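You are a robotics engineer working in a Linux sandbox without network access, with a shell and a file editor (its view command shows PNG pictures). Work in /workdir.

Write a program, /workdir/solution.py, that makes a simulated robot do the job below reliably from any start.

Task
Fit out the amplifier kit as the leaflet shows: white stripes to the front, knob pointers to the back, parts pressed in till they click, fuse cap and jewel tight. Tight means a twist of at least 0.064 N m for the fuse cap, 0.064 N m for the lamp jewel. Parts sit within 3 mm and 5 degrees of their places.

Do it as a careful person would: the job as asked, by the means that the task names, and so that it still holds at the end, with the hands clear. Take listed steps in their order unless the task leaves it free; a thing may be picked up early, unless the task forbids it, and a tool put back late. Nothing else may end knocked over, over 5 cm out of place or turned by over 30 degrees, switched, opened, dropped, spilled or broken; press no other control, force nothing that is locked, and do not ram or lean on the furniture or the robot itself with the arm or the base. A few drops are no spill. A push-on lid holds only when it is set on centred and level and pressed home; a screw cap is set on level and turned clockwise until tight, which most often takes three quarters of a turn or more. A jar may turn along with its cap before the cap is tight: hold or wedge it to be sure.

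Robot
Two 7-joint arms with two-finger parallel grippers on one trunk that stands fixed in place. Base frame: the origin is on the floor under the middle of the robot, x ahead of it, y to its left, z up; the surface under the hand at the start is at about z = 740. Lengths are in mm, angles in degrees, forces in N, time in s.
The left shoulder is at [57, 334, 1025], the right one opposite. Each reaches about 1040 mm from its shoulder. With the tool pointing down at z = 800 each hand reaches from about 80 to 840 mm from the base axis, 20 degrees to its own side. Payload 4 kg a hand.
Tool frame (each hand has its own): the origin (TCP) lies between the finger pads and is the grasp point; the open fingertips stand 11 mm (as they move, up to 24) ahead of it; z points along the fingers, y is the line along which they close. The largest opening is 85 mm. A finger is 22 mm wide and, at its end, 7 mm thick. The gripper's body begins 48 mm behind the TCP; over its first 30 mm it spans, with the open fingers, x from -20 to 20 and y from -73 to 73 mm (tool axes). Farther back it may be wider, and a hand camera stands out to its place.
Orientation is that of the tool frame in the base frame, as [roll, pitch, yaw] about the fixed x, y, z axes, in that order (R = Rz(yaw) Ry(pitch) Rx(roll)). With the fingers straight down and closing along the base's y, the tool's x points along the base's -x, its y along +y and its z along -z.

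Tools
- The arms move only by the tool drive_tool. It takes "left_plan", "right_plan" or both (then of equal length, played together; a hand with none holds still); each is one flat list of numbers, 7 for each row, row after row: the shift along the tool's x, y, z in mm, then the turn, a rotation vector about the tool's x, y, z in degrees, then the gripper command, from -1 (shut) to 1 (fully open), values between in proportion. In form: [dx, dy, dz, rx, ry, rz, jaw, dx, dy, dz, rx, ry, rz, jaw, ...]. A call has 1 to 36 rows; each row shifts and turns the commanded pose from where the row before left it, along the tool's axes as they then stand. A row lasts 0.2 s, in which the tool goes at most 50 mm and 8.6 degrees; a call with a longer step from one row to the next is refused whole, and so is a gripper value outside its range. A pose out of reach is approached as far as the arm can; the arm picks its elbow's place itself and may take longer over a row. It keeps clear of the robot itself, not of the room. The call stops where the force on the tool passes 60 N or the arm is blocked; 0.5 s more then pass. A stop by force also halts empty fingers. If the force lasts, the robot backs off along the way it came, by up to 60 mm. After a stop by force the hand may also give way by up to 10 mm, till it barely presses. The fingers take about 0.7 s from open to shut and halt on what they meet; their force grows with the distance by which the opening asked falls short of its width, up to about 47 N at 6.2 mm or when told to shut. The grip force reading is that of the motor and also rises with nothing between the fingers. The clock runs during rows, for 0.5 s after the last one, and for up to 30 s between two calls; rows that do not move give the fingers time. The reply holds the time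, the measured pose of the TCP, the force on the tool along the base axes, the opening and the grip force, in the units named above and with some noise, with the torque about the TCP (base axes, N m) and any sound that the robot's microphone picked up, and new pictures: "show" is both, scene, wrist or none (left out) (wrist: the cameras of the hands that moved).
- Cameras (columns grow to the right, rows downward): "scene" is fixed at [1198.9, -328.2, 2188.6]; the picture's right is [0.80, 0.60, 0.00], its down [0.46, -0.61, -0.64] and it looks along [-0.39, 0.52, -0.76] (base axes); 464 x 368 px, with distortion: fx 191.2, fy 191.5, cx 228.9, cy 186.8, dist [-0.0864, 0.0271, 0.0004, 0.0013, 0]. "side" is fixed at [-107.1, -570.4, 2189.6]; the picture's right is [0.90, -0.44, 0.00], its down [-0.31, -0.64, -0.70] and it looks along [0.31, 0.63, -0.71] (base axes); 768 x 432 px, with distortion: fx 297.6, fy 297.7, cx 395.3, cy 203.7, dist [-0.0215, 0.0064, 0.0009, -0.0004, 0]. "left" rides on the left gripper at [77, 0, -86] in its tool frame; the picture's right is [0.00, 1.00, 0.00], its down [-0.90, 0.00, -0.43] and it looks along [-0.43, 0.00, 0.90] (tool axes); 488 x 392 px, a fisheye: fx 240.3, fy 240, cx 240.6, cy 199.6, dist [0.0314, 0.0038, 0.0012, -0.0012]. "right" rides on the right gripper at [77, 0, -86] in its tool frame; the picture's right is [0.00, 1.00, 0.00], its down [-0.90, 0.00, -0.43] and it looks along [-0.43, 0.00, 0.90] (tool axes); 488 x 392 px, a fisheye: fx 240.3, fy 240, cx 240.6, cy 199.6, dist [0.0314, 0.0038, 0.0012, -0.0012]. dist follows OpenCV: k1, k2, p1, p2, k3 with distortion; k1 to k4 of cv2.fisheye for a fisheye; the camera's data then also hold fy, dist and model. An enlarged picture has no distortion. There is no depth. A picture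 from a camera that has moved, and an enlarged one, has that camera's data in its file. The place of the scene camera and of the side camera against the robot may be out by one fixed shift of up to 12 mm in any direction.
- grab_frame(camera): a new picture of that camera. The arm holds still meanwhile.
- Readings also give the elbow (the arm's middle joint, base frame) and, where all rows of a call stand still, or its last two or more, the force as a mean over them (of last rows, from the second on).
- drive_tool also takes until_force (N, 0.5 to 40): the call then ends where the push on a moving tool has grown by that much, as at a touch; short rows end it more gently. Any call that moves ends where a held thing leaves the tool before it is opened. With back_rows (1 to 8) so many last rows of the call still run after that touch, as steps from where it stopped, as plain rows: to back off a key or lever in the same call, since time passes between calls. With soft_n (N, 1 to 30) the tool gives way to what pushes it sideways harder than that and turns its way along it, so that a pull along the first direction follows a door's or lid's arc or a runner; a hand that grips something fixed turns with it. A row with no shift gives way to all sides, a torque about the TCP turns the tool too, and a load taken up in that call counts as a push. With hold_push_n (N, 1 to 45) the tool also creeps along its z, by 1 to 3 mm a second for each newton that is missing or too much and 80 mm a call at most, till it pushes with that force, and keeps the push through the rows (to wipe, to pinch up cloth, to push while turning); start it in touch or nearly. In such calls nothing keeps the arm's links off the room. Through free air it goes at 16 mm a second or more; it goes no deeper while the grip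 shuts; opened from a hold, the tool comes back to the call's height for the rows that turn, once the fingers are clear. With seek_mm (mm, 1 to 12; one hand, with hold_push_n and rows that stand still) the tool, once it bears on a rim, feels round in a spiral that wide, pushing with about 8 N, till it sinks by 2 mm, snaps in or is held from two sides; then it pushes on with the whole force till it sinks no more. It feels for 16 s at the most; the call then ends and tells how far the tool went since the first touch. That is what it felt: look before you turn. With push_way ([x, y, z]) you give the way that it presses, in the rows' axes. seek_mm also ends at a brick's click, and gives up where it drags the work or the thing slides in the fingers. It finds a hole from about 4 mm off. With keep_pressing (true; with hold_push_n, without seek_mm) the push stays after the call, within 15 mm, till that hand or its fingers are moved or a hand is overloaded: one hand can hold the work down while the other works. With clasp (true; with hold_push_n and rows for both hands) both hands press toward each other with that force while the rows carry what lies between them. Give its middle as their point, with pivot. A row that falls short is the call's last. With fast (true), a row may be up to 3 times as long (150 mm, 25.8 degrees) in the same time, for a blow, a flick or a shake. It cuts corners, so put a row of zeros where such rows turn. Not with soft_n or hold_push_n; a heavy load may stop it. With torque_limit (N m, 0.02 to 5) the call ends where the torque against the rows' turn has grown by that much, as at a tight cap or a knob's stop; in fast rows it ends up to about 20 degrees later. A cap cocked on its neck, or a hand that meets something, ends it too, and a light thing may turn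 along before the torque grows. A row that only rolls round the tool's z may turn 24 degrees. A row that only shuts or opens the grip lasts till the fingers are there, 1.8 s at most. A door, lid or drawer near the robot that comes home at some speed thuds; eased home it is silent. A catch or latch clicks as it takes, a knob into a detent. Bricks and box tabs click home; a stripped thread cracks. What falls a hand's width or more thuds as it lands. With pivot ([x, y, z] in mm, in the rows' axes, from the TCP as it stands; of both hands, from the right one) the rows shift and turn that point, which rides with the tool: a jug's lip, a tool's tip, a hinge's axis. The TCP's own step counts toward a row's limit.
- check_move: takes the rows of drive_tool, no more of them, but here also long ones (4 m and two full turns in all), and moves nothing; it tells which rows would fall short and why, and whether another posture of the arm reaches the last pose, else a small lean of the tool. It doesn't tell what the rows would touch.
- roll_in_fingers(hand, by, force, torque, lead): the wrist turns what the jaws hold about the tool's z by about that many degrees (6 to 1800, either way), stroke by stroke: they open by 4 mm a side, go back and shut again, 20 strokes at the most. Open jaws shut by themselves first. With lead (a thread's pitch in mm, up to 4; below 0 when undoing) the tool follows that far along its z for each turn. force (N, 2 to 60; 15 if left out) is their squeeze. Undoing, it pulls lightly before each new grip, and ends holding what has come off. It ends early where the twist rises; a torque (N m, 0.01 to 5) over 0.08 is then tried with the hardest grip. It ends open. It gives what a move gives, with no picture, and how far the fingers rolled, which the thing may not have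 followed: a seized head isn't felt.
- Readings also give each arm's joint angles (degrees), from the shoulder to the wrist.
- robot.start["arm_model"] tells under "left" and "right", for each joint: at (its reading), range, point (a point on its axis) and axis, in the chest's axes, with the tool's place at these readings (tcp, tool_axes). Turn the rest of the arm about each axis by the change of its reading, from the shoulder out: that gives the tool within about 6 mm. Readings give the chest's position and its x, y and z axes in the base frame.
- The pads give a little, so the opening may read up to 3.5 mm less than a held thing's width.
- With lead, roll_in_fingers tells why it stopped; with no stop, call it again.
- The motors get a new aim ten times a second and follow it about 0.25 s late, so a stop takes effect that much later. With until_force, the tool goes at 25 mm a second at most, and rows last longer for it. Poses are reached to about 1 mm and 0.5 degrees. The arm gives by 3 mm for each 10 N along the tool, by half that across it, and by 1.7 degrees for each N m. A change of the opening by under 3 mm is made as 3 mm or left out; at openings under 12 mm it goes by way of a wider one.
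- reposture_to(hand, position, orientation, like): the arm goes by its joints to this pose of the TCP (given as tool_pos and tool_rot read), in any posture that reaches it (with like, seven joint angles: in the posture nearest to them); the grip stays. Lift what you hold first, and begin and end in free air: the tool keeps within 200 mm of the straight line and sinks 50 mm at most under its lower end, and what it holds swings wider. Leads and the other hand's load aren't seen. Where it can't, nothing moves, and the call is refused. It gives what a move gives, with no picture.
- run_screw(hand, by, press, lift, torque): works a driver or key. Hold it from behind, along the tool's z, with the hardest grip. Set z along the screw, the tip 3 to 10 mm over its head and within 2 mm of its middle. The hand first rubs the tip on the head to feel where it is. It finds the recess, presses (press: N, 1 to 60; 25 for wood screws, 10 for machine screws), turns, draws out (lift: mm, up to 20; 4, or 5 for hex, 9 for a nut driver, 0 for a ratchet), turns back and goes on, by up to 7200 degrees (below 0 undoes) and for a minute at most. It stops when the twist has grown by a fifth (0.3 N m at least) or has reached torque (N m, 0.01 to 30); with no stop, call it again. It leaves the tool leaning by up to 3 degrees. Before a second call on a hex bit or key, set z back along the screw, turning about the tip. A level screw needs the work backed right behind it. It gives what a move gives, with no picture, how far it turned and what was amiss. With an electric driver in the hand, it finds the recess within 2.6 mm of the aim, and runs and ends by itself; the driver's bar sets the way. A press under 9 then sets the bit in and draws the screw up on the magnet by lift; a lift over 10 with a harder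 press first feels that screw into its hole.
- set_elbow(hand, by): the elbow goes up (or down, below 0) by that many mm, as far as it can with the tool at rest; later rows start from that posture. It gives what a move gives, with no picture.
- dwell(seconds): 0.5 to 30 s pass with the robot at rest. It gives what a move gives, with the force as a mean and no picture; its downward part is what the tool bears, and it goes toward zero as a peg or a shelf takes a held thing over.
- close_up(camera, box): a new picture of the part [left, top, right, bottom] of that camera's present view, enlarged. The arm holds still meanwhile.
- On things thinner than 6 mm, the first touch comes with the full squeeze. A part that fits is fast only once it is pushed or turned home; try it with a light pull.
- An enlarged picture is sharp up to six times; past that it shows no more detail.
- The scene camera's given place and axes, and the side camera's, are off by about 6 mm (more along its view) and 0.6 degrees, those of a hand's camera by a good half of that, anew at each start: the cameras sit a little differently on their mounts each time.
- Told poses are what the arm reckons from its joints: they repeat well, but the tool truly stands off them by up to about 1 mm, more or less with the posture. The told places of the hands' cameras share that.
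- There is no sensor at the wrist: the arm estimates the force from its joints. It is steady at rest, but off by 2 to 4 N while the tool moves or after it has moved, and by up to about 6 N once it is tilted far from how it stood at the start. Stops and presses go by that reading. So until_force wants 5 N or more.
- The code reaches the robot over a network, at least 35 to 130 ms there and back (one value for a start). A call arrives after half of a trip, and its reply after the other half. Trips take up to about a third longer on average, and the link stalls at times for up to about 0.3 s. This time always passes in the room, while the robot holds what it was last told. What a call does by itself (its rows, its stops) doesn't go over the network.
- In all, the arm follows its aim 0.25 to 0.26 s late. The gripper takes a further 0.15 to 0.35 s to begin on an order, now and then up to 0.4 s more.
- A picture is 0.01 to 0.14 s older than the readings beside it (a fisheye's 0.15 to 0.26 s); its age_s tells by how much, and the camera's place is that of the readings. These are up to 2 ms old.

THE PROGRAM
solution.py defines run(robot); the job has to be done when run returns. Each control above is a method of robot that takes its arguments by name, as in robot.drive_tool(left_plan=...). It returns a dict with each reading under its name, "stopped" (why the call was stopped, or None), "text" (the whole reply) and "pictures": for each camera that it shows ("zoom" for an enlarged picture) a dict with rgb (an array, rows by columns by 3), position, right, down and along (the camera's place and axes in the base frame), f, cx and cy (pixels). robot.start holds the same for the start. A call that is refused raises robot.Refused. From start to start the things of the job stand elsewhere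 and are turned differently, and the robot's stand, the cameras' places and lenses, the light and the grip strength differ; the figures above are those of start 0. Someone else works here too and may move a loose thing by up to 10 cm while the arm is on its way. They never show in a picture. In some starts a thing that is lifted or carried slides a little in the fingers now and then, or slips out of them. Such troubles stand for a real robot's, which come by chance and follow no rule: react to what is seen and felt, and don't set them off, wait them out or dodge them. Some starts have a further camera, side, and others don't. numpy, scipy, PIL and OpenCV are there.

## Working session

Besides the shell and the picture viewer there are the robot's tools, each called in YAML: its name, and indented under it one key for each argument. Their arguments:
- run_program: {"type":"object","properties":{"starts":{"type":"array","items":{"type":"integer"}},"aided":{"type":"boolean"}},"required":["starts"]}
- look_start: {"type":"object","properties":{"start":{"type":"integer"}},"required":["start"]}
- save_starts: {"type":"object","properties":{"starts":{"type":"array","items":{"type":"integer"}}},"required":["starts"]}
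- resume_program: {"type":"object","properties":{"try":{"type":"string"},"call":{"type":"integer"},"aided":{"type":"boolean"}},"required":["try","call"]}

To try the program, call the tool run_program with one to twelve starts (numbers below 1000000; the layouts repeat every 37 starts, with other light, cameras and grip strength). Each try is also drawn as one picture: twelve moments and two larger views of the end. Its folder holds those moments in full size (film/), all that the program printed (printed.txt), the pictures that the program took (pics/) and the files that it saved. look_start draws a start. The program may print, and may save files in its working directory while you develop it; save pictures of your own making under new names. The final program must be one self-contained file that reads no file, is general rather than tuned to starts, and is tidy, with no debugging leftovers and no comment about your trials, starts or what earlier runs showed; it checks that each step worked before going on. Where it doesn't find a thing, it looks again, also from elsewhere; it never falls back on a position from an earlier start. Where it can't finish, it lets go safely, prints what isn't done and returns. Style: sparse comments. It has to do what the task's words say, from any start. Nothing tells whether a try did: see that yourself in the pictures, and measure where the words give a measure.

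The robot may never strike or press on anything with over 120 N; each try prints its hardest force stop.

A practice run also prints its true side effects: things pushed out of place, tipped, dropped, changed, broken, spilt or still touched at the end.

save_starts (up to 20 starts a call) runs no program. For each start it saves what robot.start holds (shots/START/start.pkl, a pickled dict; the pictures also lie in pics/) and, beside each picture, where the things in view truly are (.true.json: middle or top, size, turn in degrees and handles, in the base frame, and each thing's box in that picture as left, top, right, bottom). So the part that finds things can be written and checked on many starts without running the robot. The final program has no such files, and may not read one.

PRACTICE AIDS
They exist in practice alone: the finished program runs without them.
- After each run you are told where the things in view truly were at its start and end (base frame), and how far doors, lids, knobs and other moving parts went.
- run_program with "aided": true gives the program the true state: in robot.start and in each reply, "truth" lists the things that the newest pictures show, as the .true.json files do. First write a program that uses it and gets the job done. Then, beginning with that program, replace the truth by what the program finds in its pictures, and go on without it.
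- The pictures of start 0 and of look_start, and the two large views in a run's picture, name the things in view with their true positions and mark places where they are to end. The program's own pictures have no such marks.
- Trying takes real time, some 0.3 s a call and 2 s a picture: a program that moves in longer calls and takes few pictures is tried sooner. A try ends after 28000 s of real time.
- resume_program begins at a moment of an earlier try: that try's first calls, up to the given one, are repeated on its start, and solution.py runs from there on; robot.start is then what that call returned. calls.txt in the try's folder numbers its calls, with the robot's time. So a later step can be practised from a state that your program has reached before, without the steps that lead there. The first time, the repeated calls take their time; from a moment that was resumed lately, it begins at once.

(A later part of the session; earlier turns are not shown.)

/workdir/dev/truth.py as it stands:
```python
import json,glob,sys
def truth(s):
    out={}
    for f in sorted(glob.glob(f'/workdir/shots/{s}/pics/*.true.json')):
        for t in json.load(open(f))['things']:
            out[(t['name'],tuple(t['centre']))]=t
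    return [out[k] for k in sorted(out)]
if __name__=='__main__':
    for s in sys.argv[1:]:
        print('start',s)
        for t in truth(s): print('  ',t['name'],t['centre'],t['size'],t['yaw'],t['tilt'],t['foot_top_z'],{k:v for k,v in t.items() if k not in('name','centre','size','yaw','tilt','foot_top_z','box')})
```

View /workdir/dev/a.png

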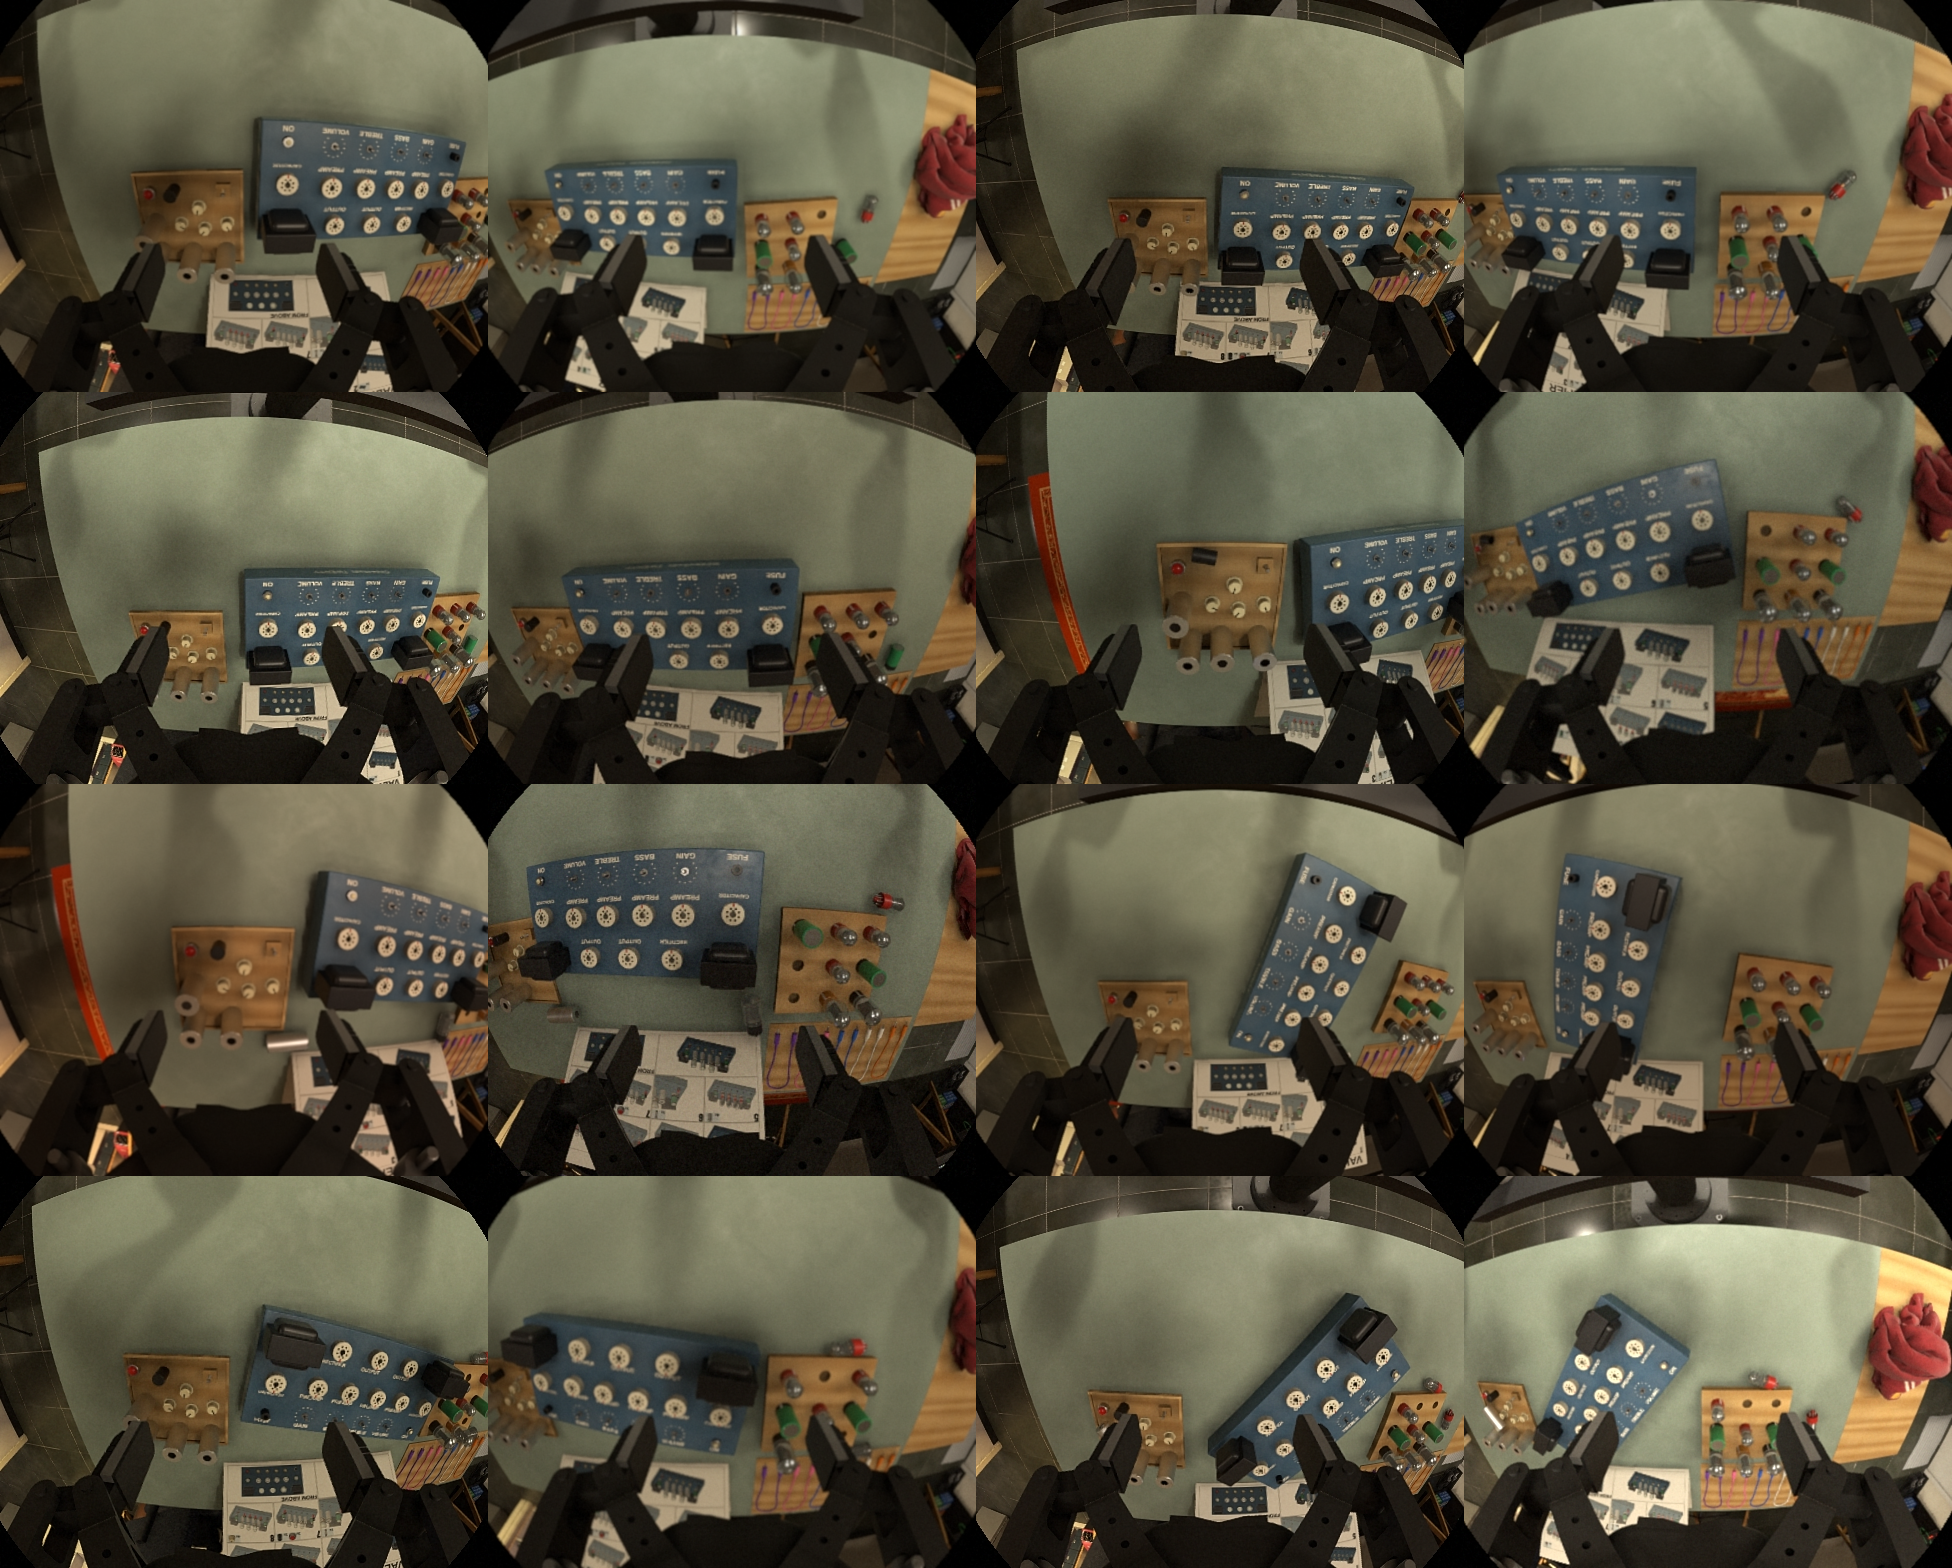

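```bash
cd /workdir; cat > dev/summ.py <<'E'
from truth import truth
from collections import Counter
for s in range(37):
    T=truth(s)
    c=[t for t in T if t['name']=='amplifier chassis'][0]
    print(s,'chassis',c['centre'][:2],c['yaw'], dict(Counter(t['name'].split()[0][:4]+t['name'].split()[-1][:3] for t in T)))
    for t in T:
        if t is c: continue
        if t['tilt']>3 or t['foot_top_z'][0]<744: print('      ',t['name'],t['centre'],t['yaw'],t['tilt'],t['foot_top_z'])
E
cd dev; python3 summ.py
```

```text
0 chassis [559.0, 22.0] -90.0 {'amplcha': 1, 'contkno': 2, 'outpval': 2, 'plugcap': 2, 'preaval': 4, 'rectval': 1, 'valvshi': 4}
       plug-in capacitor [660.0, 479.0, 777.0] 90.0 0 [740.0, 813.0]
       preamp valve [568.0, 530.0, 754.0] -110.0 92 [736.0, 772.0]
1 chassis [604.0, 70.0] -92.0 {'amplcha': 1, 'contkno': 1, 'mainfus': 1, 'outpval': 2, 'plugcap': 2, 'preaval': 4, 'rectval': 1, 'valvshi': 4}
       preamp valve [540.0, 552.0, 754.0] -140.0 92 [736.0, 772.0]
2 chassis [589.0, 28.0] -89.0 {'amplcha': 1, 'contkno': 2, 'outpval': 2, 'plugcap': 2, 'preaval': 4, 'rectval': 1, 'valvshi': 4}
       plug-in capacitor [726.0, 516.0, 757.0] -90.0 90 [735.0, 778.0]
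3 chassis [558.0, -122.0] -79.0 {'amplcha': 1, 'contkno': 1, 'mainfus': 1, 'outpval': 2, 'plugcap': 2, 'preaval': 4, 'rectval': 1, 'valvshi': 4}
       preamp valve [491.0, 322.0, 754.0] 149.0 92 [734.0, 775.0]
4 chassis [513.0, -77.0] -93.0 {'amplcha': 1, 'contkno': 1, 'mainfus': 1, 'outpval': 2, 'plugcap': 2, 'preaval': 4, 'rectval': 1, 'valvshi': 4}
       output valve [716.0, 123.0, 758.0] -81.0 90 [737.0, 779.0]
       preamp valve [484.0, 368.0, 754.0] 166.0 92 [736.0, 772.0]
       valve shield [722.0, -298.0, 758.0] -85.0 90 [740.0, 777.0]
5 chassis [514.0, -20.0] -17.0 {'amplcha': 1, 'contkno': 2, 'outpval': 2, 'plugcap': 2, 'preaval': 4, 'rectval': 1, 'valvshi': 4}
6 chassis [551.0, -118.0] 79.0 {'amplcha': 1, 'contkno': 1, 'mainfus': 1, 'outpval': 2, 'plugcap': 2, 'preaval': 4, 'rectval': 1, 'valvshi': 4}
       output valve [730.0, 321.0, 758.0] 5.0 90 [737.0, 779.0]
       preamp valve [493.0, 253.0, 754.0] -4.0 92 [736.0, 772.0]
7 chassis [621.0, -108.0] 142.0 {'amplcha': 1, 'contkno': 2, 'outpval': 2, 'plugcap': 2, 'preaval': 4, 'rectval': 1, 'valvshi': 4}
       preamp valve [589.0, 246.0, 754.0] -31.0 92 [736.0, 772.0]
       preamp valve [703.0, 384.0, 754.0] 90.0 92 [736.0, 772.0]
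       valve shield [715.0, -518.0, 764.0] 29.0 90 [746.0, 783.0]
8 chassis [525.0, -117.0] -174.0 {'amplcha': 1, 'contkno': 1, 'mainfus': 1, 'outpval': 2, 'plugcap': 2, 'preaval': 4, 'rectval': 1, 'valvshi': 4}
       preamp valve [507.0, 531.0, 754.0] -55.0 92 [733.0, 776.0]
       preamp valve [623.0, 464.0, 754.0] -21.0 92 [736.0, 772.0]
9 chassis [571.0, -104.0] -20.0 {'amplcha': 1, 'contkno': 2, 'outpval': 2, 'plugcap': 2, 'preaval': 4, 'rectval': 1, 'valvshi': 4}
10 chassis [620.0, 5.0] -6.0 {'amplcha': 1, 'contkno': 1, 'mainfus': 1, 'outpval': 2, 'plugcap': 2, 'preaval': 4, 'rectval': 1, 'valvshi': 4}
11 chassis [519.0, 75.0] 7.0 {'amplcha': 1, 'contkno': 2, 'outpval': 2, 'plugcap': 2, 'preaval': 4, 'rectval': 1, 'valvshi': 4}
12 chassis [617.0, 35.0] 94.0 {'amplcha': 1, 'contkno': 1, 'mainfus': 1, 'outpval': 2, 'plugcap': 2, 'preaval': 4, 'rectval': 1, 'valvshi': 4}
       output valve [631.0, 533.0, 758.0] 112.0 90 [737.0, 779.0]
13 chassis [532.0, -55.0] -7.0 {'amplcha': 1, 'contkno': 1, 'mainfus': 1, 'outpval': 2, 'plugcap': 2, 'preaval': 4, 'rectval': 1, 'valvshi': 4}
       output valve [709.0, 337.0, 759.0] 157.0 85 [737.0, 782.0]
       preamp valve [488.0, 137.0, 754.0] 178.0 92 [736.0, 772.0]
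       preamp valve [593.0, 379.0, 754.0] 57.0 92 [736.0, 772.0]
14 chassis [533.0, -17.0] -87.0 {'amplcha': 1, 'contkno': 2, 'outpval': 2, 'plugcap': 2, 'preaval': 4, 'rectval': 1, 'valvshi': 4}
       output valve [693.0, 145.0, 758.0] -1.0 90 [732.0, 784.0]
       preamp valve [486.0, 251.0, 754.0] -29.0 92 [736.0, 772.0]
       preamp valve [491.0, 417.0, 754.0] 179.0 92 [734.0, 775.0]
15 chassis [685.0, 35.0] 80.0 {'amplcha': 1, 'contkno': 2, 'outpval': 2, 'plugcap': 2, 'preaval': 4, 'rectval': 1, 'valvshi': 4}
16 chassis [546.0, -9.0] -90.0 {'amplcha': 1, 'contkno': 1, 'mainfus': 1, 'outpval': 2, 'plugcap': 2, 'preaval': 4, 'rectval': 1, 'valvshi': 4}
17 chassis [561.0, 22.0] -87.0 {'amplcha': 1, 'contkno': 1, 'mainfus': 1, 'outpval': 2, 'plugcap': 2, 'preaval': 4, 'rectval': 1, 'valvshi': 4}
       preamp valve [538.0, 370.0, 754.0] -19.0 92 [736.0, 772.0]
       preamp valve [642.0, 531.0, 754.0] 86.0 92 [736.0, 772.0]
18 chassis [579.0, 146.0] 173.0 {'amplcha': 1, 'contkno': 2, 'outpval': 2, 'plugcap': 2, 'preaval': 4, 'rectval': 1, 'valvshi': 4}
       preamp valve [539.0, 490.0, 754.0] -6.0 92 [736.0, 772.0]
       preamp valve [540.0, 351.0, 754.0] -10.0 92 [736.0, 772.0]
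19 chassis [617.0, -47.0] -24.0 {'amplcha': 1, 'contkno': 2, 'outpval': 2, 'plugcap': 2, 'preaval': 4, 'rectval': 1, 'valvshi': 4}
       preamp valve [589.0, 232.0, 754.0] 0.0 92 [736.0, 772.0]
20 chassis [715.0, -120.0] 80.0 {'amplcha': 1, 'contkno': 1, 'mainfus': 1, 'outpval': 2, 'plugcap': 2, 'preaval': 4, 'rectval': 1, 'valvshi': 4}
       preamp valve [591.0, 225.0, 754.0] -9.0 92 [736.0, 772.0]
       preamp valve [767.0, 362.0, 754.0] 68.0 92 [736.0, 772.0]
21 chassis [508.0, -152.0] 176.0 {'amplcha': 1, 'contkno': 1, 'mainfus': 1, 'outpval': 2, 'plugcap': 2, 'preaval': 4, 'rectval': 1, 'valvshi': 4}
       preamp valve [525.0, 144.0, 754.0] -91.0 92 [736.0, 772.0]
22 chassis [687.0, 22.0] -81.0 {'amplcha': 1, 'contkno': 1, 'mainfus': 1, 'outpval': 2, 'plugcap': 2, 'preaval': 4, 'rectval': 1, 'valvshi': 4}
       preamp valve [587.0, 453.0, 754.0] 145.0 92 [736.0, 772.0]
       preamp valve [767.0, 509.0, 754.0] 83.0 92 [736.0, 772.0]
23 chassis [631.0, 150.0] -2.0 {'amplcha': 1, 'contkno': 2, 'outpval': 2, 'plugcap': 2, 'preaval': 4, 'rectval': 1, 'valvshi': 4}
       output valve [814.0, 282.0, 758.0] -134.0 90 [740.0, 777.0]
24 chassis [547.0, 82.0] -102.0 {'amplcha': 1, 'contkno': 2, 'outpval': 2, 'plugcap': 2, 'preaval': 4, 'rectval': 1, 'valvshi': 4}
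       preamp valve [501.0, 529.0, 754.0] 100.0 92 [736.0, 772.0]
25 chassis [560.0, -78.0] -96.0 {'amplcha': 1, 'contkno': 1, 'mainfus': 1, 'outpval': 2, 'plugcap': 2, 'preaval': 4, 'rectval': 1, 'valvshi': 4}
       output valve [742.0, 146.0, 758.0] 85.0 90 [737.0, 779.0]
       preamp valve [658.0, 419.0, 754.0] 65.0 92 [736.0, 772.0]
26 chassis [610.0, -19.0] -101.0 {'amplcha': 1, 'contkno': 1, 'mainfus': 1, 'outpval': 2, 'plugcap': 2, 'preaval': 4, 'rectval': 1, 'valvshi': 4}
       preamp valve [583.0, 337.0, 754.0] -175.0 92 [736.0, 772.0]
27 chassis [584.0, 28.0] -178.0 {'amplcha': 1, 'contkno': 2, 'outpval': 2, 'plugcap': 2, 'preaval': 4, 'rectval': 1, 'valvshi': 4}
       output valve [757.0, 181.0, 758.0] -102.0 90 [733.0, 783.0]
       plug-in capacitor [522.0, 407.0, 757.0] 169.0 90 [735.0, 778.0]
       preamp valve [661.0, 464.0, 754.0] 50.0 92 [736.0, 772.0]
28 chassis [468.0, -52.0] 180.0 {'amplcha': 1, 'contkno': 1, 'mainfus': 1, 'outpval': 2, 'plugcap': 2, 'preaval': 4, 'rectval': 1, 'valvshi': 4}
29 chassis [527.0, -26.0] -92.0 {'amplcha': 1, 'contkno': 1, 'mainfus': 1, 'outpval': 2, 'plugcap': 2, 'preaval': 4, 'rectval': 1, 'valvshi': 4}
       preamp valve [488.0, 377.0, 754.0] -14.0 92 [736.0, 772.0]
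30 chassis [514.0, -9.0] -93.0 {'amplcha': 1, 'contkno': 1, 'mainfus': 1, 'outpval': 2, 'plugcap': 2, 'preaval': 4, 'rectval': 1, 'valvshi': 4}
31 chassis [594.0, 86.0] -81.0 {'amplcha': 1, 'contkno': 2, 'outpval': 2, 'plugcap': 2, 'preaval': 4, 'rectval': 1, 'valvshi': 4}
       plug-in capacitor [544.0, 569.0, 757.0] -126.0 90 [735.0, 778.0]
       preamp valve [489.0, 450.0, 754.0] -14.0 92 [736.0, 772.0]
32 chassis [516.0, -20.0] -130.0 {'amplcha': 1, 'contkno': 2, 'outpval': 2, 'plugcap': 2, 'preaval': 4, 'rectval': 1, 'valvshi': 4}
33 chassis [571.0, -79.0] -94.0 {'amplcha': 1, 'contkno': 1, 'mainfus': 1, 'outpval': 2, 'plugcap': 2, 'preaval': 4, 'rectval': 1, 'valvshi': 4}
34 chassis [527.0, 51.0] 174.0 {'amplcha': 1, 'contkno': 2, 'outpval': 2, 'plugcap': 2, 'preaval': 4, 'rectval': 1, 'valvshi': 4}
35 chassis [631.0, -77.0] -90.0 {'amplcha': 1, 'contkno': 2, 'outpval': 2, 'plugcap': 2, 'preaval': 4, 'rectval': 1, 'valvshi': 4}
       plug-in capacitor [667.0, 426.0, 757.0] -90.0 90 [735.0, 778.0]
       preamp valve [596.0, 377.0, 754.0] 152.0 92 [736.0, 772.0]
36 chassis [533.0, -3.0] -90.0 {'amplcha': 1, 'contkno': 1, 'mainfus': 1, 'outpval': 2, 'plugcap': 2, 'preaval': 4, 'rectval': 1, 'valvshi': 4}
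       output valve [694.0, 435.0, 758.0] -97.0 90 [737.0, 779.0]
```

```bash
cd /workdir; cat > solution.py <<'E'
import numpy as np, pickle
from scipy.spatial.transform import Rotation as Rot

def run(robot):
    st = {'r': robot.start}
    def pose(h):
        r = st['r']
        return np.array(r[h+'_tool_pos']), Rot.from_euler('xyz', r[h+'_tool_rot'], degrees=True).as_matrix()
    def move(h, p, R, jaw=1):
        p0, R0 = pose(h)
        rv = Rot.from_matrix(R0.T @ R).as_rotvec(degrees=True)
        n = int(max(np.linalg.norm(p-p0)/45, np.linalg.norm(rv)/8, 0))+1
        rows = []
        Rc = R0
        for i in range(n):
            rows += list(Rc.T @ (np.array(p)-p0)/n) + list(rv/n) + [jaw]
            Rc = Rc @ Rot.from_rotvec(rv/n, degrees=True).as_matrix()
        rows += [0,0,0,0,0,0,jaw]
        st['r'] = robot.drive_tool(**{h+'_plan': [float(x) for x in rows]})
        print(st['r']['text'])
    def R_(yaw, tilt=0):
        return (Rot.from_euler('z', yaw, degrees=True)*Rot.from_euler('xyz',[180,0,180],degrees=True)*Rot.from_euler('y',tilt,degrees=True)).as_matrix()
    saves = []
    def snap(h, box=None):
        r = robot.grab_frame(camera=h) if box is None else robot.close_up(camera=h, box=box)
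        print(r['text'])
        saves.append(r)
    move('left', [400,350,1100], R_(0))
    move('right', [800,-20,930], R_(0))
    snap('right')
    snap('right', [100,20,380,260])
    snap('right', [100,20,240,140])
    snap('right', [240,20,380,140])
    snap('right', [100,140,240,260])
    snap('right', [240,140,380,260])
    move('right', [870,-20,930], R_(0))
    snap('right')
    snap('right', [100,20,380,260])
    snap('right', [100,20,240,140])
    snap('right', [240,20,380,140])
    snap('right', [100,140,240,260])
    snap('right', [240,140,380,260])
    move('right', [600,22,950], R_(0))
    snap('right')
    snap('right', [60,20,420,260])
    move('right', [660,-300,900], R_(0))
    snap('right')
    snap('right', [140,40,340,240])
    move('left', [660,380,930], R_(0))
    snap('left')
    snap('left', [140,40,340,240])
    pickle.dump(saves, open('saves.pkl','wb'))
E
```

```text
(no output)
```

run_program:
  starts: [0]
  aided: true

```text
start 0: the program ran to its end; ended at 13 s after 24 calls; force stops 0; side effects: none; picture: runs/003_start0/film.png
truly, at the start (base frame, mm): amplifier chassis middle [559.0, 22.0, 799.0], turned -90.0 degrees; output valve middle [708.0, 417.0, 795.0], turned -66.0 degrees; output valve middle [717.0, 286.0, 795.0], turned -121.0 degrees; rectifier valve middle [713.0, 352.0, 797.0], turned -36.0 degrees; plug-in capacitor middle [660.0, 479.0, 777.0], turned 90.0 degrees; plug-in capacitor middle [652.0, 281.0, 782.0], turned -56.0 degrees; preamp valve middle [647.0, 347.0, 781.0], turned -136.0 degrees; preamp valve middle [568.0, 530.0, 754.0], turned -110.0 degrees; preamp valve middle [581.0, 342.0, 781.0], turned -46.0 degrees; preamp valve middle [586.0, 276.0, 781.0], turned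 -111.0 degrees; valve shield middle [714.0, -234.0, 786.0], turned -89.0 degrees; valve shield middle [715.0, -300.0, 786.0], turned -89.0 degrees; valve shield middle [716.0, -366.0, 786.0], turned -89.0 degrees; valve shield middle [650.0, -366.0, 786.0], turned -89.0 degrees; control knob middle [650.0, -230.0, 755.0], turned -64.0 degrees; control knob middle [660.0, -272.0, 755.0], turned -129.0 degrees
truly, at the end (base frame, mm): amplifier chassis middle [559.0, 22.0, 799.0], turned -90.0 degrees; mains fuse middle [582.0, -235.0, 762.0], turned -89.0 degrees; output valve middle [708.0, 417.0, 795.0], turned -66.0 degrees; output valve middle [717.0, 286.0, 795.0], turned -121.0 degrees; rectifier valve middle [713.0, 352.0, 797.0], turned -36.0 degrees; plug-in capacitor middle [660.0, 479.0, 777.0], turned 90.0 degrees; plug-in capacitor middle [652.0, 281.0, 782.0], turned -56.0 degrees; preamp valve middle [647.0, 347.0, 781.0], turned -136.0 degrees; preamp valve middle [568.0, 530.0, 754.0], turned -110.0 degrees; preamp valve middle [581.0, 342.0, 781.0], turned -46.0 degrees; preamp valve middle [586.0, 276.0, 781.0], turned -111.0 degrees; valve shield middle [714.0, -234.0, 786.0], turned -89.0 degrees; valve shield middle [715.0, -300.0, 786.0], turned -89.0 degrees; valve shield middle [716.0, -366.0, 786.0], turned -89.0 degrees; valve shield middle [650.0, -366.0, 786.0], turned -89.0 degrees; control knob middle [650.0, -230.0, 755.0], turned -64.0 degrees
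3.06 times; it has an f, cx and cy of its own
t: 8.0
left_tool_pos: [399.8, 350.0, 1099.7]
left_tool_rot: [180.0, 0.0, 180.0]
left_wrist_force: [-0.9, 0.0, -1.3]
left_wrist_torque: [-0.04, -0.08, 0.0]
left_grip_width: 85.3
left_grasp_force: 0.1
left_joint angles: [-65.1, 28.7, -95.5, 91.1, 28.6, 91.7, 149.7]
left_elbow: [132.0, 513.1, 1397.0]
right_tool_pos: [600.2, 21.8, 950.2]
right_tool_rot: [179.9, 0.3, -180.0]
right_wrist_force: [0.0, -0.3, 0.4]
right_wrist_torque: [-0.07, -0.09, 0.06]
right_grip_width: 85.3
right_grasp_force: 0.1
right_joint angles: [21.9, 55.7, -36.6, 42.2, 29.7, 88.2, 134.4]
right_elbow: [382.9, -207.1, 1265.1]
right joints allow a turn about the tool's z of: [330.0, -40.0]
chest position: [0.1, -0.1, 1024.8]
chest axes: [[1.0, 0.0, 0.0], [0.0, 1.0, 0.0], [0.0, 0.0, 1.0]]
taken
0.88 times; it has an f, cx and cy of its own
t: 10.7
left_tool_pos: [400.0, 349.9, 1099.8]
left_tool_rot: [180.0, 0.0, 180.0]
left_wrist_force: [-0.2, 0.6, 0.2]
left_wrist_torque: [-0.11, 0.0, -0.02]
left_grip_width: 85.3
left_grasp_force: 0.0
left_joint angles: [-65.1, 28.7, -95.5, 91.1, 28.6, 91.7, 149.7]
left_elbow: [132.0, 513.1, 1397.0]
right_tool_pos: [660.2, -299.9, 899.8]
right_tool_rot: [180.0, -0.1, -180.0]
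right_wrist_force: [0.6, 0.5, 0.4]
right_wrist_torque: [0.0, 0.18, 0.09]
right_grip_width: 85.3
right_grasp_force: 0.1
right_joint angles: [-13.5, 51.9, -38.0, 62.0, 30.1, 75.1, 159.2]
right_elbow: [378.0, -413.1, 1287.1]
right joints allow a turn about the tool's z of: [360.0, -20.0]
chest position: [0.1, -0.1, 1024.8]
chest axes: [[1.0, -0.0001, 0.0], [0.0001, 1.0, 0.0], [0.0, 0.0, 1.0]]
taken
1.98 times; it has an f, cx and cy of its own
t: 13.2
left_tool_pos: [660.0, 379.6, 929.4]
left_tool_rot: [180.0, 0.0, 179.9]
left_wrist_force: [-2.3, 0.4, -0.4]
left_wrist_torque: [-0.22, -0.38, -0.04]
left_grip_width: 85.3
left_grasp_force: 0.0
left_joint angles: [-28.1, 59.4, -66.1, 58.5, 51.9, 88.2, 156.9]
left_elbow: [372.9, 506.9, 1244.1]
right_tool_pos: [660.3, -299.7, 899.6]
right_tool_rot: [-179.9, -0.1, -180.0]
right_wrist_force: [0.5, -0.1, -0.4]
right_wrist_torque: [0.01, 0.12, 0.08]
right_grip_width: 85.3
right_grasp_force: 0.0
right_joint angles: [-13.4, 51.9, -38.0, 62.0, 30.1, 75.1, 159.2]
right_elbow: [378.0, -413.1, 1287.1]
left joints allow a turn about the tool's z of: [20.0, -360.0]
chest position: [0.1, -0.1, 1024.8]
chest axes: [[1.0, 0.0, 0.0], [0.0, 1.0, 0.0], [0.0, 0.0, 1.0]]
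taken
1.98 times; it has an f, cx and cy of its own
```

```bash
cd /workdir; ls runs runs/003_start0 runs/003_start0/pics; cat runs/003_start0/calls.txt | cut -c1-150
```

```text
runs:
003_start0

runs/003_start0:
calls.txt
film
film.png
pics
printed.txt
saves.pkl
solution.py

runs/003_start0/pics:
000_left.json
000_left.png
000_right.json
000_right.png
000_scene.json
000_scene.png
000_side.json
000_side.png
003_right.json
003_right.png
004_zoom.json
004_zoom.png
005_zoom.json
005_zoom.png
006_zoom.json
006_zoom.png
007_zoom.json
007_zoom.png
008_zoom.json
008_zoom.png
011_right.json
011_right.png
012_zoom.json
012_zoom.png
013_zoom.json
013_zoom.png
014_zoom.json
014_zoom.png
015_zoom.json
015_zoom.png
016_zoom.json
016_zoom.png
018_right.json
018_right.png
019_zoom.json
019_zoom.png
022_right.json
022_right.png
023_zoom.json
023_zoom.png
025_left.json
025_left.png
026_zoom.json
026_zoom.png
1 1.6 s drive_tool
2 4.3 s drive_tool
3 4.3 s grab_frame
4 4.4 s close_up
5 4.5 s close_up
6 4.6 s close_up
7 4.7 s close_up
8 4.7 s close_up
9 5.5 s drive_tool
10 5.6 s grab_frame
11 5.7 s close_up
12 5.8 s close_up
13 5.8 s close_up
14 5.9 s close_up
15 6.0 s close_up
16 8.0 s drive_tool
17 8.1 s grab_frame
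18 8.2 s close_up
19 10.7 s drive_tool
20 10.8 s grab_frame
21 10.8 s close_up
22 13.2 s drive_tool
23 13.3 s grab_frame
24 13.4 s close_up
```

```bash
cd /workdir; python3 - <<'E'
import cv2,numpy as np
P='runs/003_start0/pics/'
for n in ['003_right','004_zoom','005_zoom','012_zoom','013_zoom','019_zoom','023_zoom','026_zoom']:
    print(n,cv2.imread(P+n+'.png').shape, open(P+n+'.json').read())
r=lambda n:cv2.resize(cv2.imread(P+n+'.png'),(640,548))
a=np.vstack([np.hstack([r('003_right'),r('004_zoom')]),np.hstack([r('011_right'),r('012_zoom')])])
cv2.imwrite('dev/a.png',a[::-1,::-1])
E
```

```text
003_right (392, 488, 3) {"position": [627.8, -79.7, 1050.7], "right": [0.0016, 1.0, 0.0013], "down": [0.9025, -0.0019, 0.4306], "along": [0.4306, 0.0005, -0.9025], "f": 240.3, "cx": 240.6, "cy": 199.6, "fy": 240.0, "dist": [0.0314, 0.0038, 0.0012, -0.0012], "model": "fisheye", "age_s": 0.204}
004_zoom (488, 488, 3) {"position": [627.8, -79.7, 1050.7], "right": [0.0017, 1.0, 0.0013], "down": [0.9025, -0.0021, 0.4306], "along": [0.4306, 0.0004, -0.9025], "f": 301.5, "cx": 245.2, "cy": 357.4, "age_s": 0.208}
005_zoom (488, 488, 3) {"position": [627.8, -79.7, 1050.7], "right": [0.0017, 1.0, 0.0013], "down": [0.9025, -0.0021, 0.4306], "along": [0.4306, 0.0004, -0.9025], "f": 601.7, "cx": 489.4, "cy": 633.1, "age_s": 0.188}
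012_zoom (488, 488, 3) {"position": [628.9, -79.3, 1049.3], "right": [0.0012, 1.0, 0.003], "down": [0.9012, -0.0023, 0.4334], "along": [0.4334, 0.0021, -0.9012], "f": 301.5, "cx": 245.2, "cy": 357.4, "age_s": 0.214}
013_zoom (488, 488, 3) {"position": [628.9, -79.3, 1049.4], "right": [0.0012, 1.0, 0.003], "down": [0.9011, -0.0024, 0.4335], "along": [0.4335, 0.0021, -0.9011], "f": 601.7, "cx": 489.4, "cy": 633.1, "age_s": 0.194}
019_zoom (488, 488, 3) {"position": [523.1, 20.9, 1035.8], "right": [0.0015, 1.0, 0.002], "down": [0.9013, -0.0021, 0.4332], "along": [0.4332, 0.0012, -0.9013], "f": 211.2, "cx": 245.1, "cy": 333.0, "age_s": 0.189}
023_zoom (488, 488, 3) {"position": [583.4, -299.9, 985.7], "right": [0.0005, 1.0, -0.0003], "down": [0.904, -0.0002, 0.4274], "along": [0.4274, -0.0005, -0.904], "f": 475.1, "cx": 245.5, "cy": 396.4, "age_s": 0.218}
026_zoom (488, 488, 3) {"position": [583.1, 380.2, 1015.5], "right": [0.002, 1.0, 0.0009], "down": [0.9034, -0.0022, 0.4288], "along": [0.4288, -0.0, -0.9034], "f": 475.1, "cx": 245.5, "cy": 396.4, "age_s": 0.185}
```

View /workdir/dev/a.png

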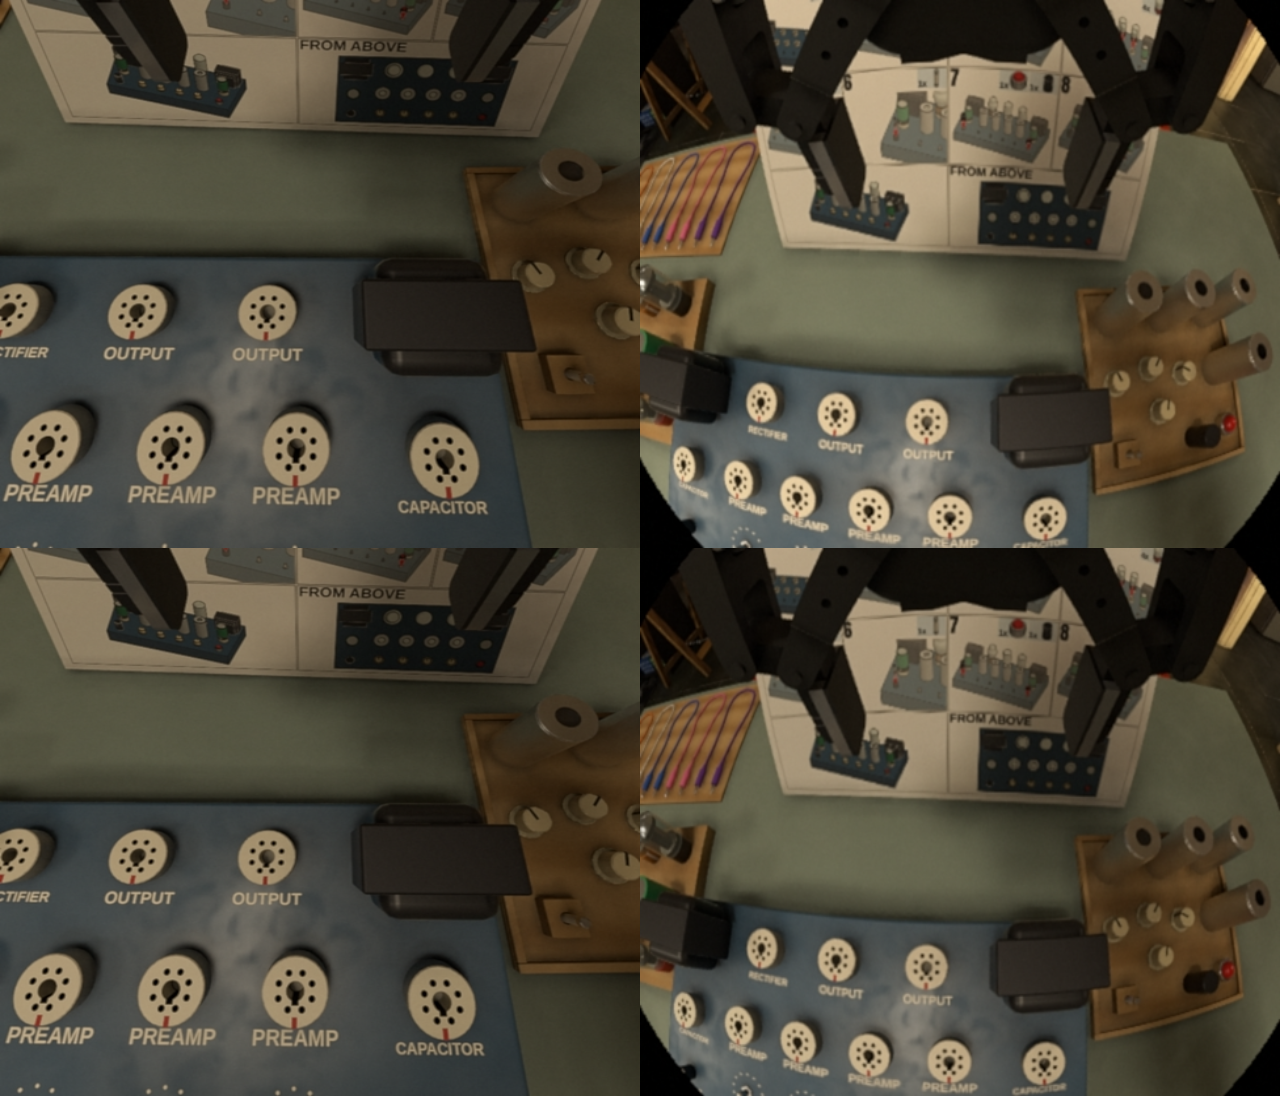

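```bash
cd /workdir; python3 - <<'E'
import cv2,numpy as np
P='runs/003_start0/pics/'
r=lambda n:cv2.resize(cv2.imread(P+n+'.png'),(700,700),interpolation=cv2.INTER_CUBIC)
a=np.vstack([np.hstack([r('019_zoom'),r('023_zoom')]),np.hstack([r('025_left'),r('026_zoom')])])
cv2.imwrite('dev/a.png',a[::-1,::-1])
E
grep -n -i -E "short|reach|stopped" runs/003_start0/printed.txt | head; sed -n 18,40p runs/003_start0/printed.txt
```

```text
38:right hand out of reach, approached as far as the arm can: row 7 (row 7: joint 4 at its end (1 is at the shoulder); short by 35.0 mm and 0.0 degrees)
65:right hand out of reach, approached as far as the arm can: row 1 (row 1: joint 4 at its end (1 is at the shoulder); short by 43.0 mm and 0.0 degrees)
left joints allow a turn about the tool's z of: [50.0, -350.0]
chest position: [0.1, -0.1, 1024.8]
chest axes: [[1.0, 0.0001, 0.0], [-0.0001, 1.0, 0.0], [0.0, 0.0, 1.0]]
t: 4.3
left_tool_pos: [399.9, 349.8, 1099.8]
left_tool_rot: [180.0, 0.0, 180.0]
left_wrist_force: [-0.5, -0.2, -1.7]
left_wrist_torque: [-0.05, -0.07, 0.02]
left_grip_width: 85.3
left_grasp_force: 0.1
left_joint angles: [-65.0, 28.7, -95.5, 91.1, 28.6, 91.7, 149.7]
left_elbow: [132.0, 513.1, 1397.0]
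right_tool_pos: [704.7, -79.0, 965.0]
right_tool_rot: [180.0, 0.1, 180.0]
right_wrist_force: [0.2, 0.8, -0.6]
right_wrist_torque: [-0.16, 0.08, 0.19]
right_grip_width: 85.3
right_grasp_force: 0.0
right_joint angles: [20.9, 70.2, -37.6, 1.7, 37.2, 108.3, 158.0]
right_elbow: [431.1, -195.9, 1171.0]
right hand out of reach, approached as far as the arm can: row 7 (row 7: joint 4 at its end (1 is at the shoulder); short by 35.0 mm and 0.0 degrees)
right joints allow a turn about the tool's z of: [330.0, -10.0]
chest position: [0.1, -0.1, 1024.8]
```

View /workdir/dev/a.png

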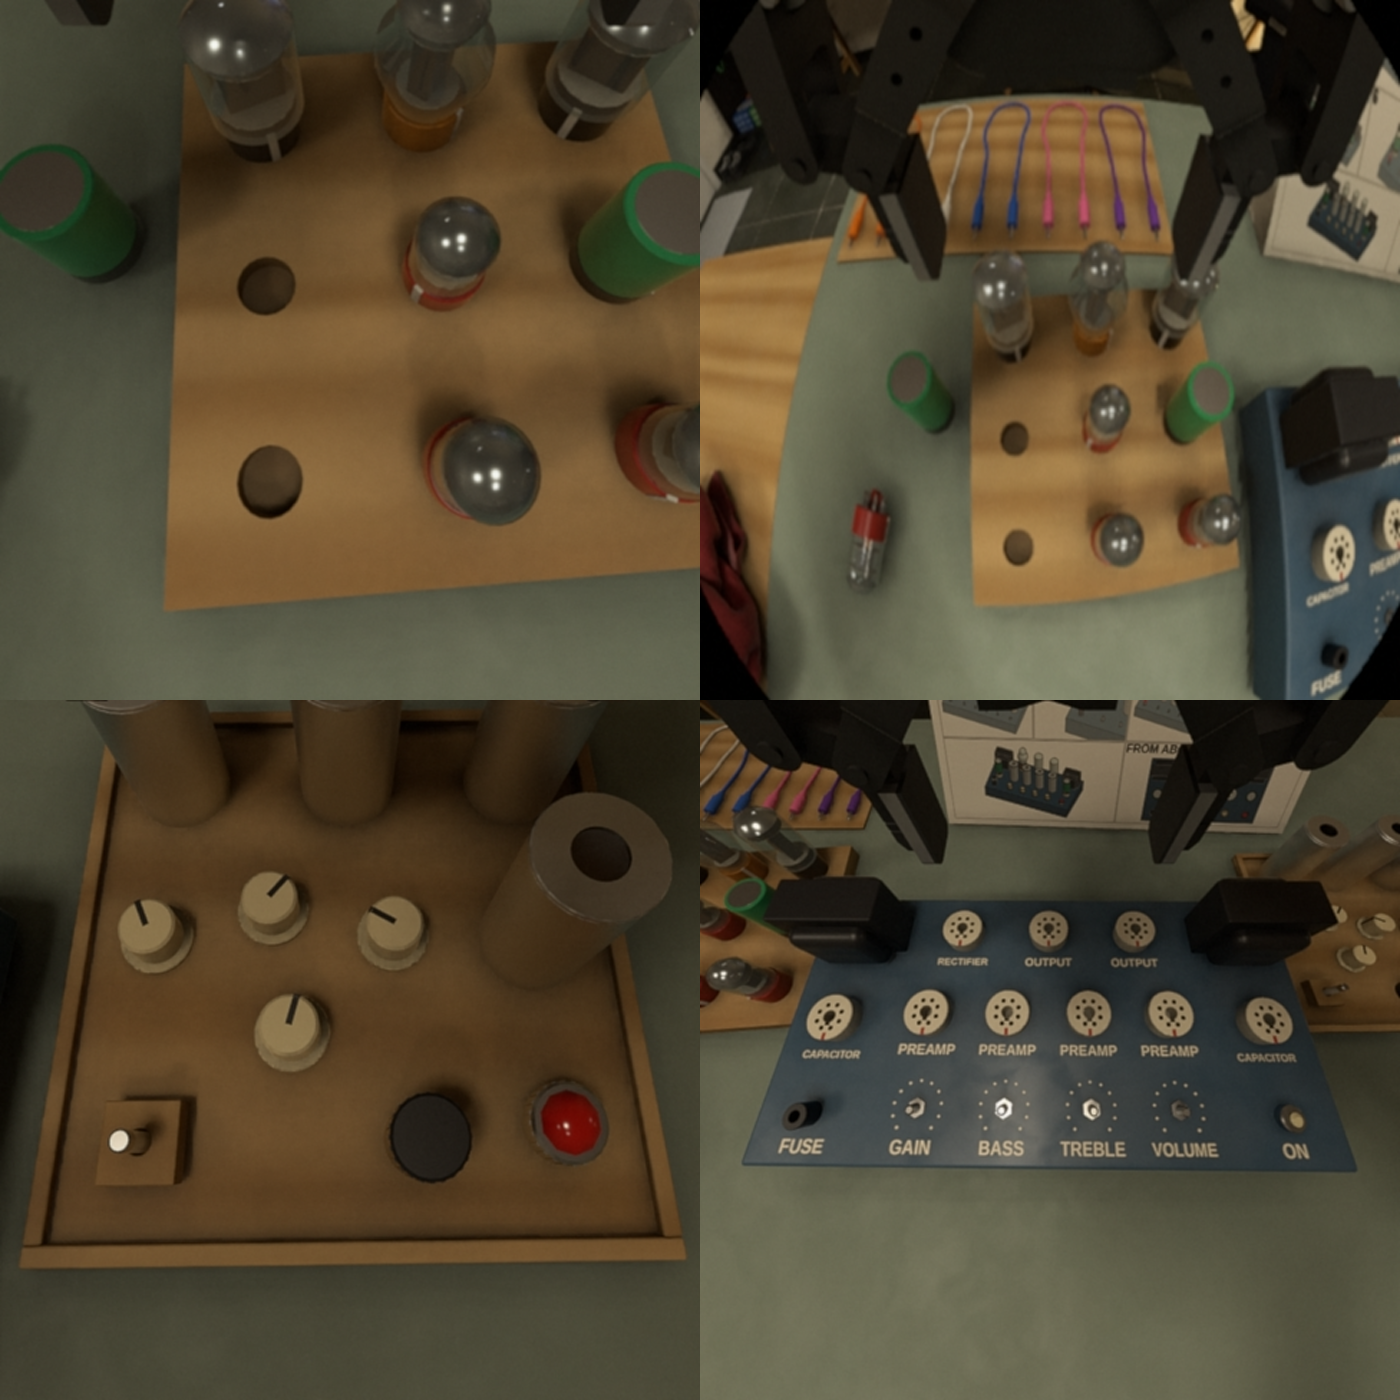

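```bash
cd /workdir; cat > dev/head.py <<'E'
import numpy as np, pickle
from scipy.spatial.transform import Rotation as Rot

def run(robot):
    st = {'r': robot.start}
    def pose(h):
        r = st['r']
        return np.array(r[h+'_tool_pos']), Rot.from_euler('xyz', r[h+'_tool_rot'], degrees=True).as_matrix()
    def move(h, p, R, jaw=1):
        p0, R0 = pose(h)
        p = np.array(p, float)
        rv = Rot.from_matrix(R0.T @ R).as_rotvec(degrees=True)
        n = int(max(np.linalg.norm(p-p0)/45, np.linalg.norm(rv)/8, 0))+1
        rows = []
        Rc = R0
        for i in range(n):
            rows += list(Rc.T @ (np.array(p)-p0)/n) + list(rv/n) + [jaw]
            Rc = Rc @ Rot.from_rotvec(rv/n, degrees=True).as_matrix()
        rows += [0,0,0,0,0,0,jaw]
        st['r'] = robot.drive_tool(**{h+'_plan': [float(x) for x in rows]})
        r = st['r']
        print(h, p, r[h+'_tool_pos'], r[h+'_tool_rot'], r[h+'_joint angles'], r['stopped'], [l for l in r['text'].split('\n') if 'reach' in l])
    def R_(yaw, tilt=0):
        return (Rot.from_euler('z', yaw, degrees=True)*Rot.from_euler('xyz',[180,0,180],degrees=True)*Rot.from_euler('y',tilt,degrees=True)).as_matrix()
    saves = []
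    def snap(h, box=None):
        r = robot.grab_frame(camera=h) if box is None else robot.close_up(camera=h, box=box)
        saves.append(r)
        return r
E
cp dev/head.py solution.py; cat >> solution.py <<'E'
    move('left', [400,350,1100], R_(0))
    move('right', [650,-20,1000], R_(0, -35))
    move('right', [850,-20,930], R_(0, -40))
    snap('right')
    for y in (20,100,180):
        for x in (100,190,280):
            snap('right', [x,y,x+110,y+110])
    move('right', [900,-20,930], R_(0, -55))
    snap('right')
    for y in (20,100,180):
        for x in (100,190,280):
            snap('right', [x,y,x+110,y+110])
    pickle.dump(saves, open('saves.pkl','wb'))
E
```

```text
(no output)
```

run_program:
  starts: [0]
  aided: true

```text
start 0: the program ran to its end; ended at 9 s after 24 calls; force stops 0; side effects: amplifier leaflet is still touched; picture: runs/004_start0/film.png
truly, at the start (base frame, mm): amplifier chassis middle [559.0, 22.0, 799.0], turned -90.0 degrees; output valve middle [708.0, 417.0, 795.0], turned -66.0 degrees; output valve middle [717.0, 286.0, 795.0], turned -121.0 degrees; rectifier valve middle [713.0, 352.0, 797.0], turned -36.0 degrees; plug-in capacitor middle [660.0, 479.0, 777.0], turned 90.0 degrees; plug-in capacitor middle [652.0, 281.0, 782.0], turned -56.0 degrees; preamp valve middle [647.0, 347.0, 781.0], turned -136.0 degrees; preamp valve middle [568.0, 530.0, 754.0], turned -110.0 degrees; preamp valve middle [581.0, 342.0, 781.0], turned -46.0 degrees; preamp valve middle [586.0, 276.0, 781.0], turned -111.0 degrees; valve shield middle [714.0, -234.0, 786.0], turned -89.0 degrees; valve shield middle [715.0, -300.0, 786.0], turned -89.0 degrees; valve shield middle [716.0, -366.0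, 786.0], turned -89.0 degrees; valve shield middle [650.0, -366.0, 786.0], turned -89.0 degrees; control knob middle [650.0, -230.0, 755.0], turned -64.0 degrees; control knob middle [660.0, -272.0, 755.0], turned -129.0 degrees
truly, at the end (base frame, mm): amplifier chassis middle [559.0, 22.0, 799.0], turned -90.0 degrees; output valve middle [708.0, 417.0, 795.0], turned -66.0 degrees; output valve middle [717.0, 286.0, 795.0], turned -121.0 degrees; rectifier valve middle [713.0, 352.0, 797.0], turned -36.0 degrees; plug-in capacitor middle [660.0, 479.0, 777.0], turned 90.0 degrees; plug-in capacitor middle [652.0, 281.0, 782.0], turned -56.0 degrees; preamp valve middle [647.0, 347.0, 781.0], turned -136.0 degrees; preamp valve middle [568.0, 530.0, 754.0], turned -110.0 degrees; preamp valve middle [581.0, 342.0, 781.0], turned -46.0 degrees; preamp valve middle [586.0, 276.0, 781.0], turned -111.0 degrees; valve shield middle [714.0, -234.0, 786.0], turned -89.0 degrees; valve shield middle [715.0, -300.0, 786.0], turned -89.0 degrees; valve shield middle [716.0, -366.0, 786.0], turned -89.0 degrees; valve shield middle [650.0, -366.0, 786.0], turned -89.0 degrees; control knob middle [650.0, -230.0, 755.0], turned -64.0 degrees; control knob middle [660.0, -272.0, 755.0], turned -129.0 degrees
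left [ 400.  350. 1100.] [400.3, 350.2, 1099.3] [-179.9, 0.0, 180.0] [-65.1, 28.8, -95.5, 91.1, 28.6, 91.6, 149.8] None []
right [ 650.  -20. 1000.] [649.8, -19.9, 999.9] [179.9, 35.0, 179.9] [17.2, 37.2, -34.3, 79.8, 56.8, 52.6, 108.6] None []
right [850. -20. 930.] [850.1, -20.0, 929.4] [-179.9, 40.0, -179.9] [18.2, 62.5, -30.8, 43.2, 59.2, 50.9, 126.9] None []
right [900. -20. 930.] [900.5, -20.1, 931.2] [179.9, 54.9, -179.9] [21.5, 63.2, -17.6, 48.9, 73.4, 34.5, 106.2] None []
```

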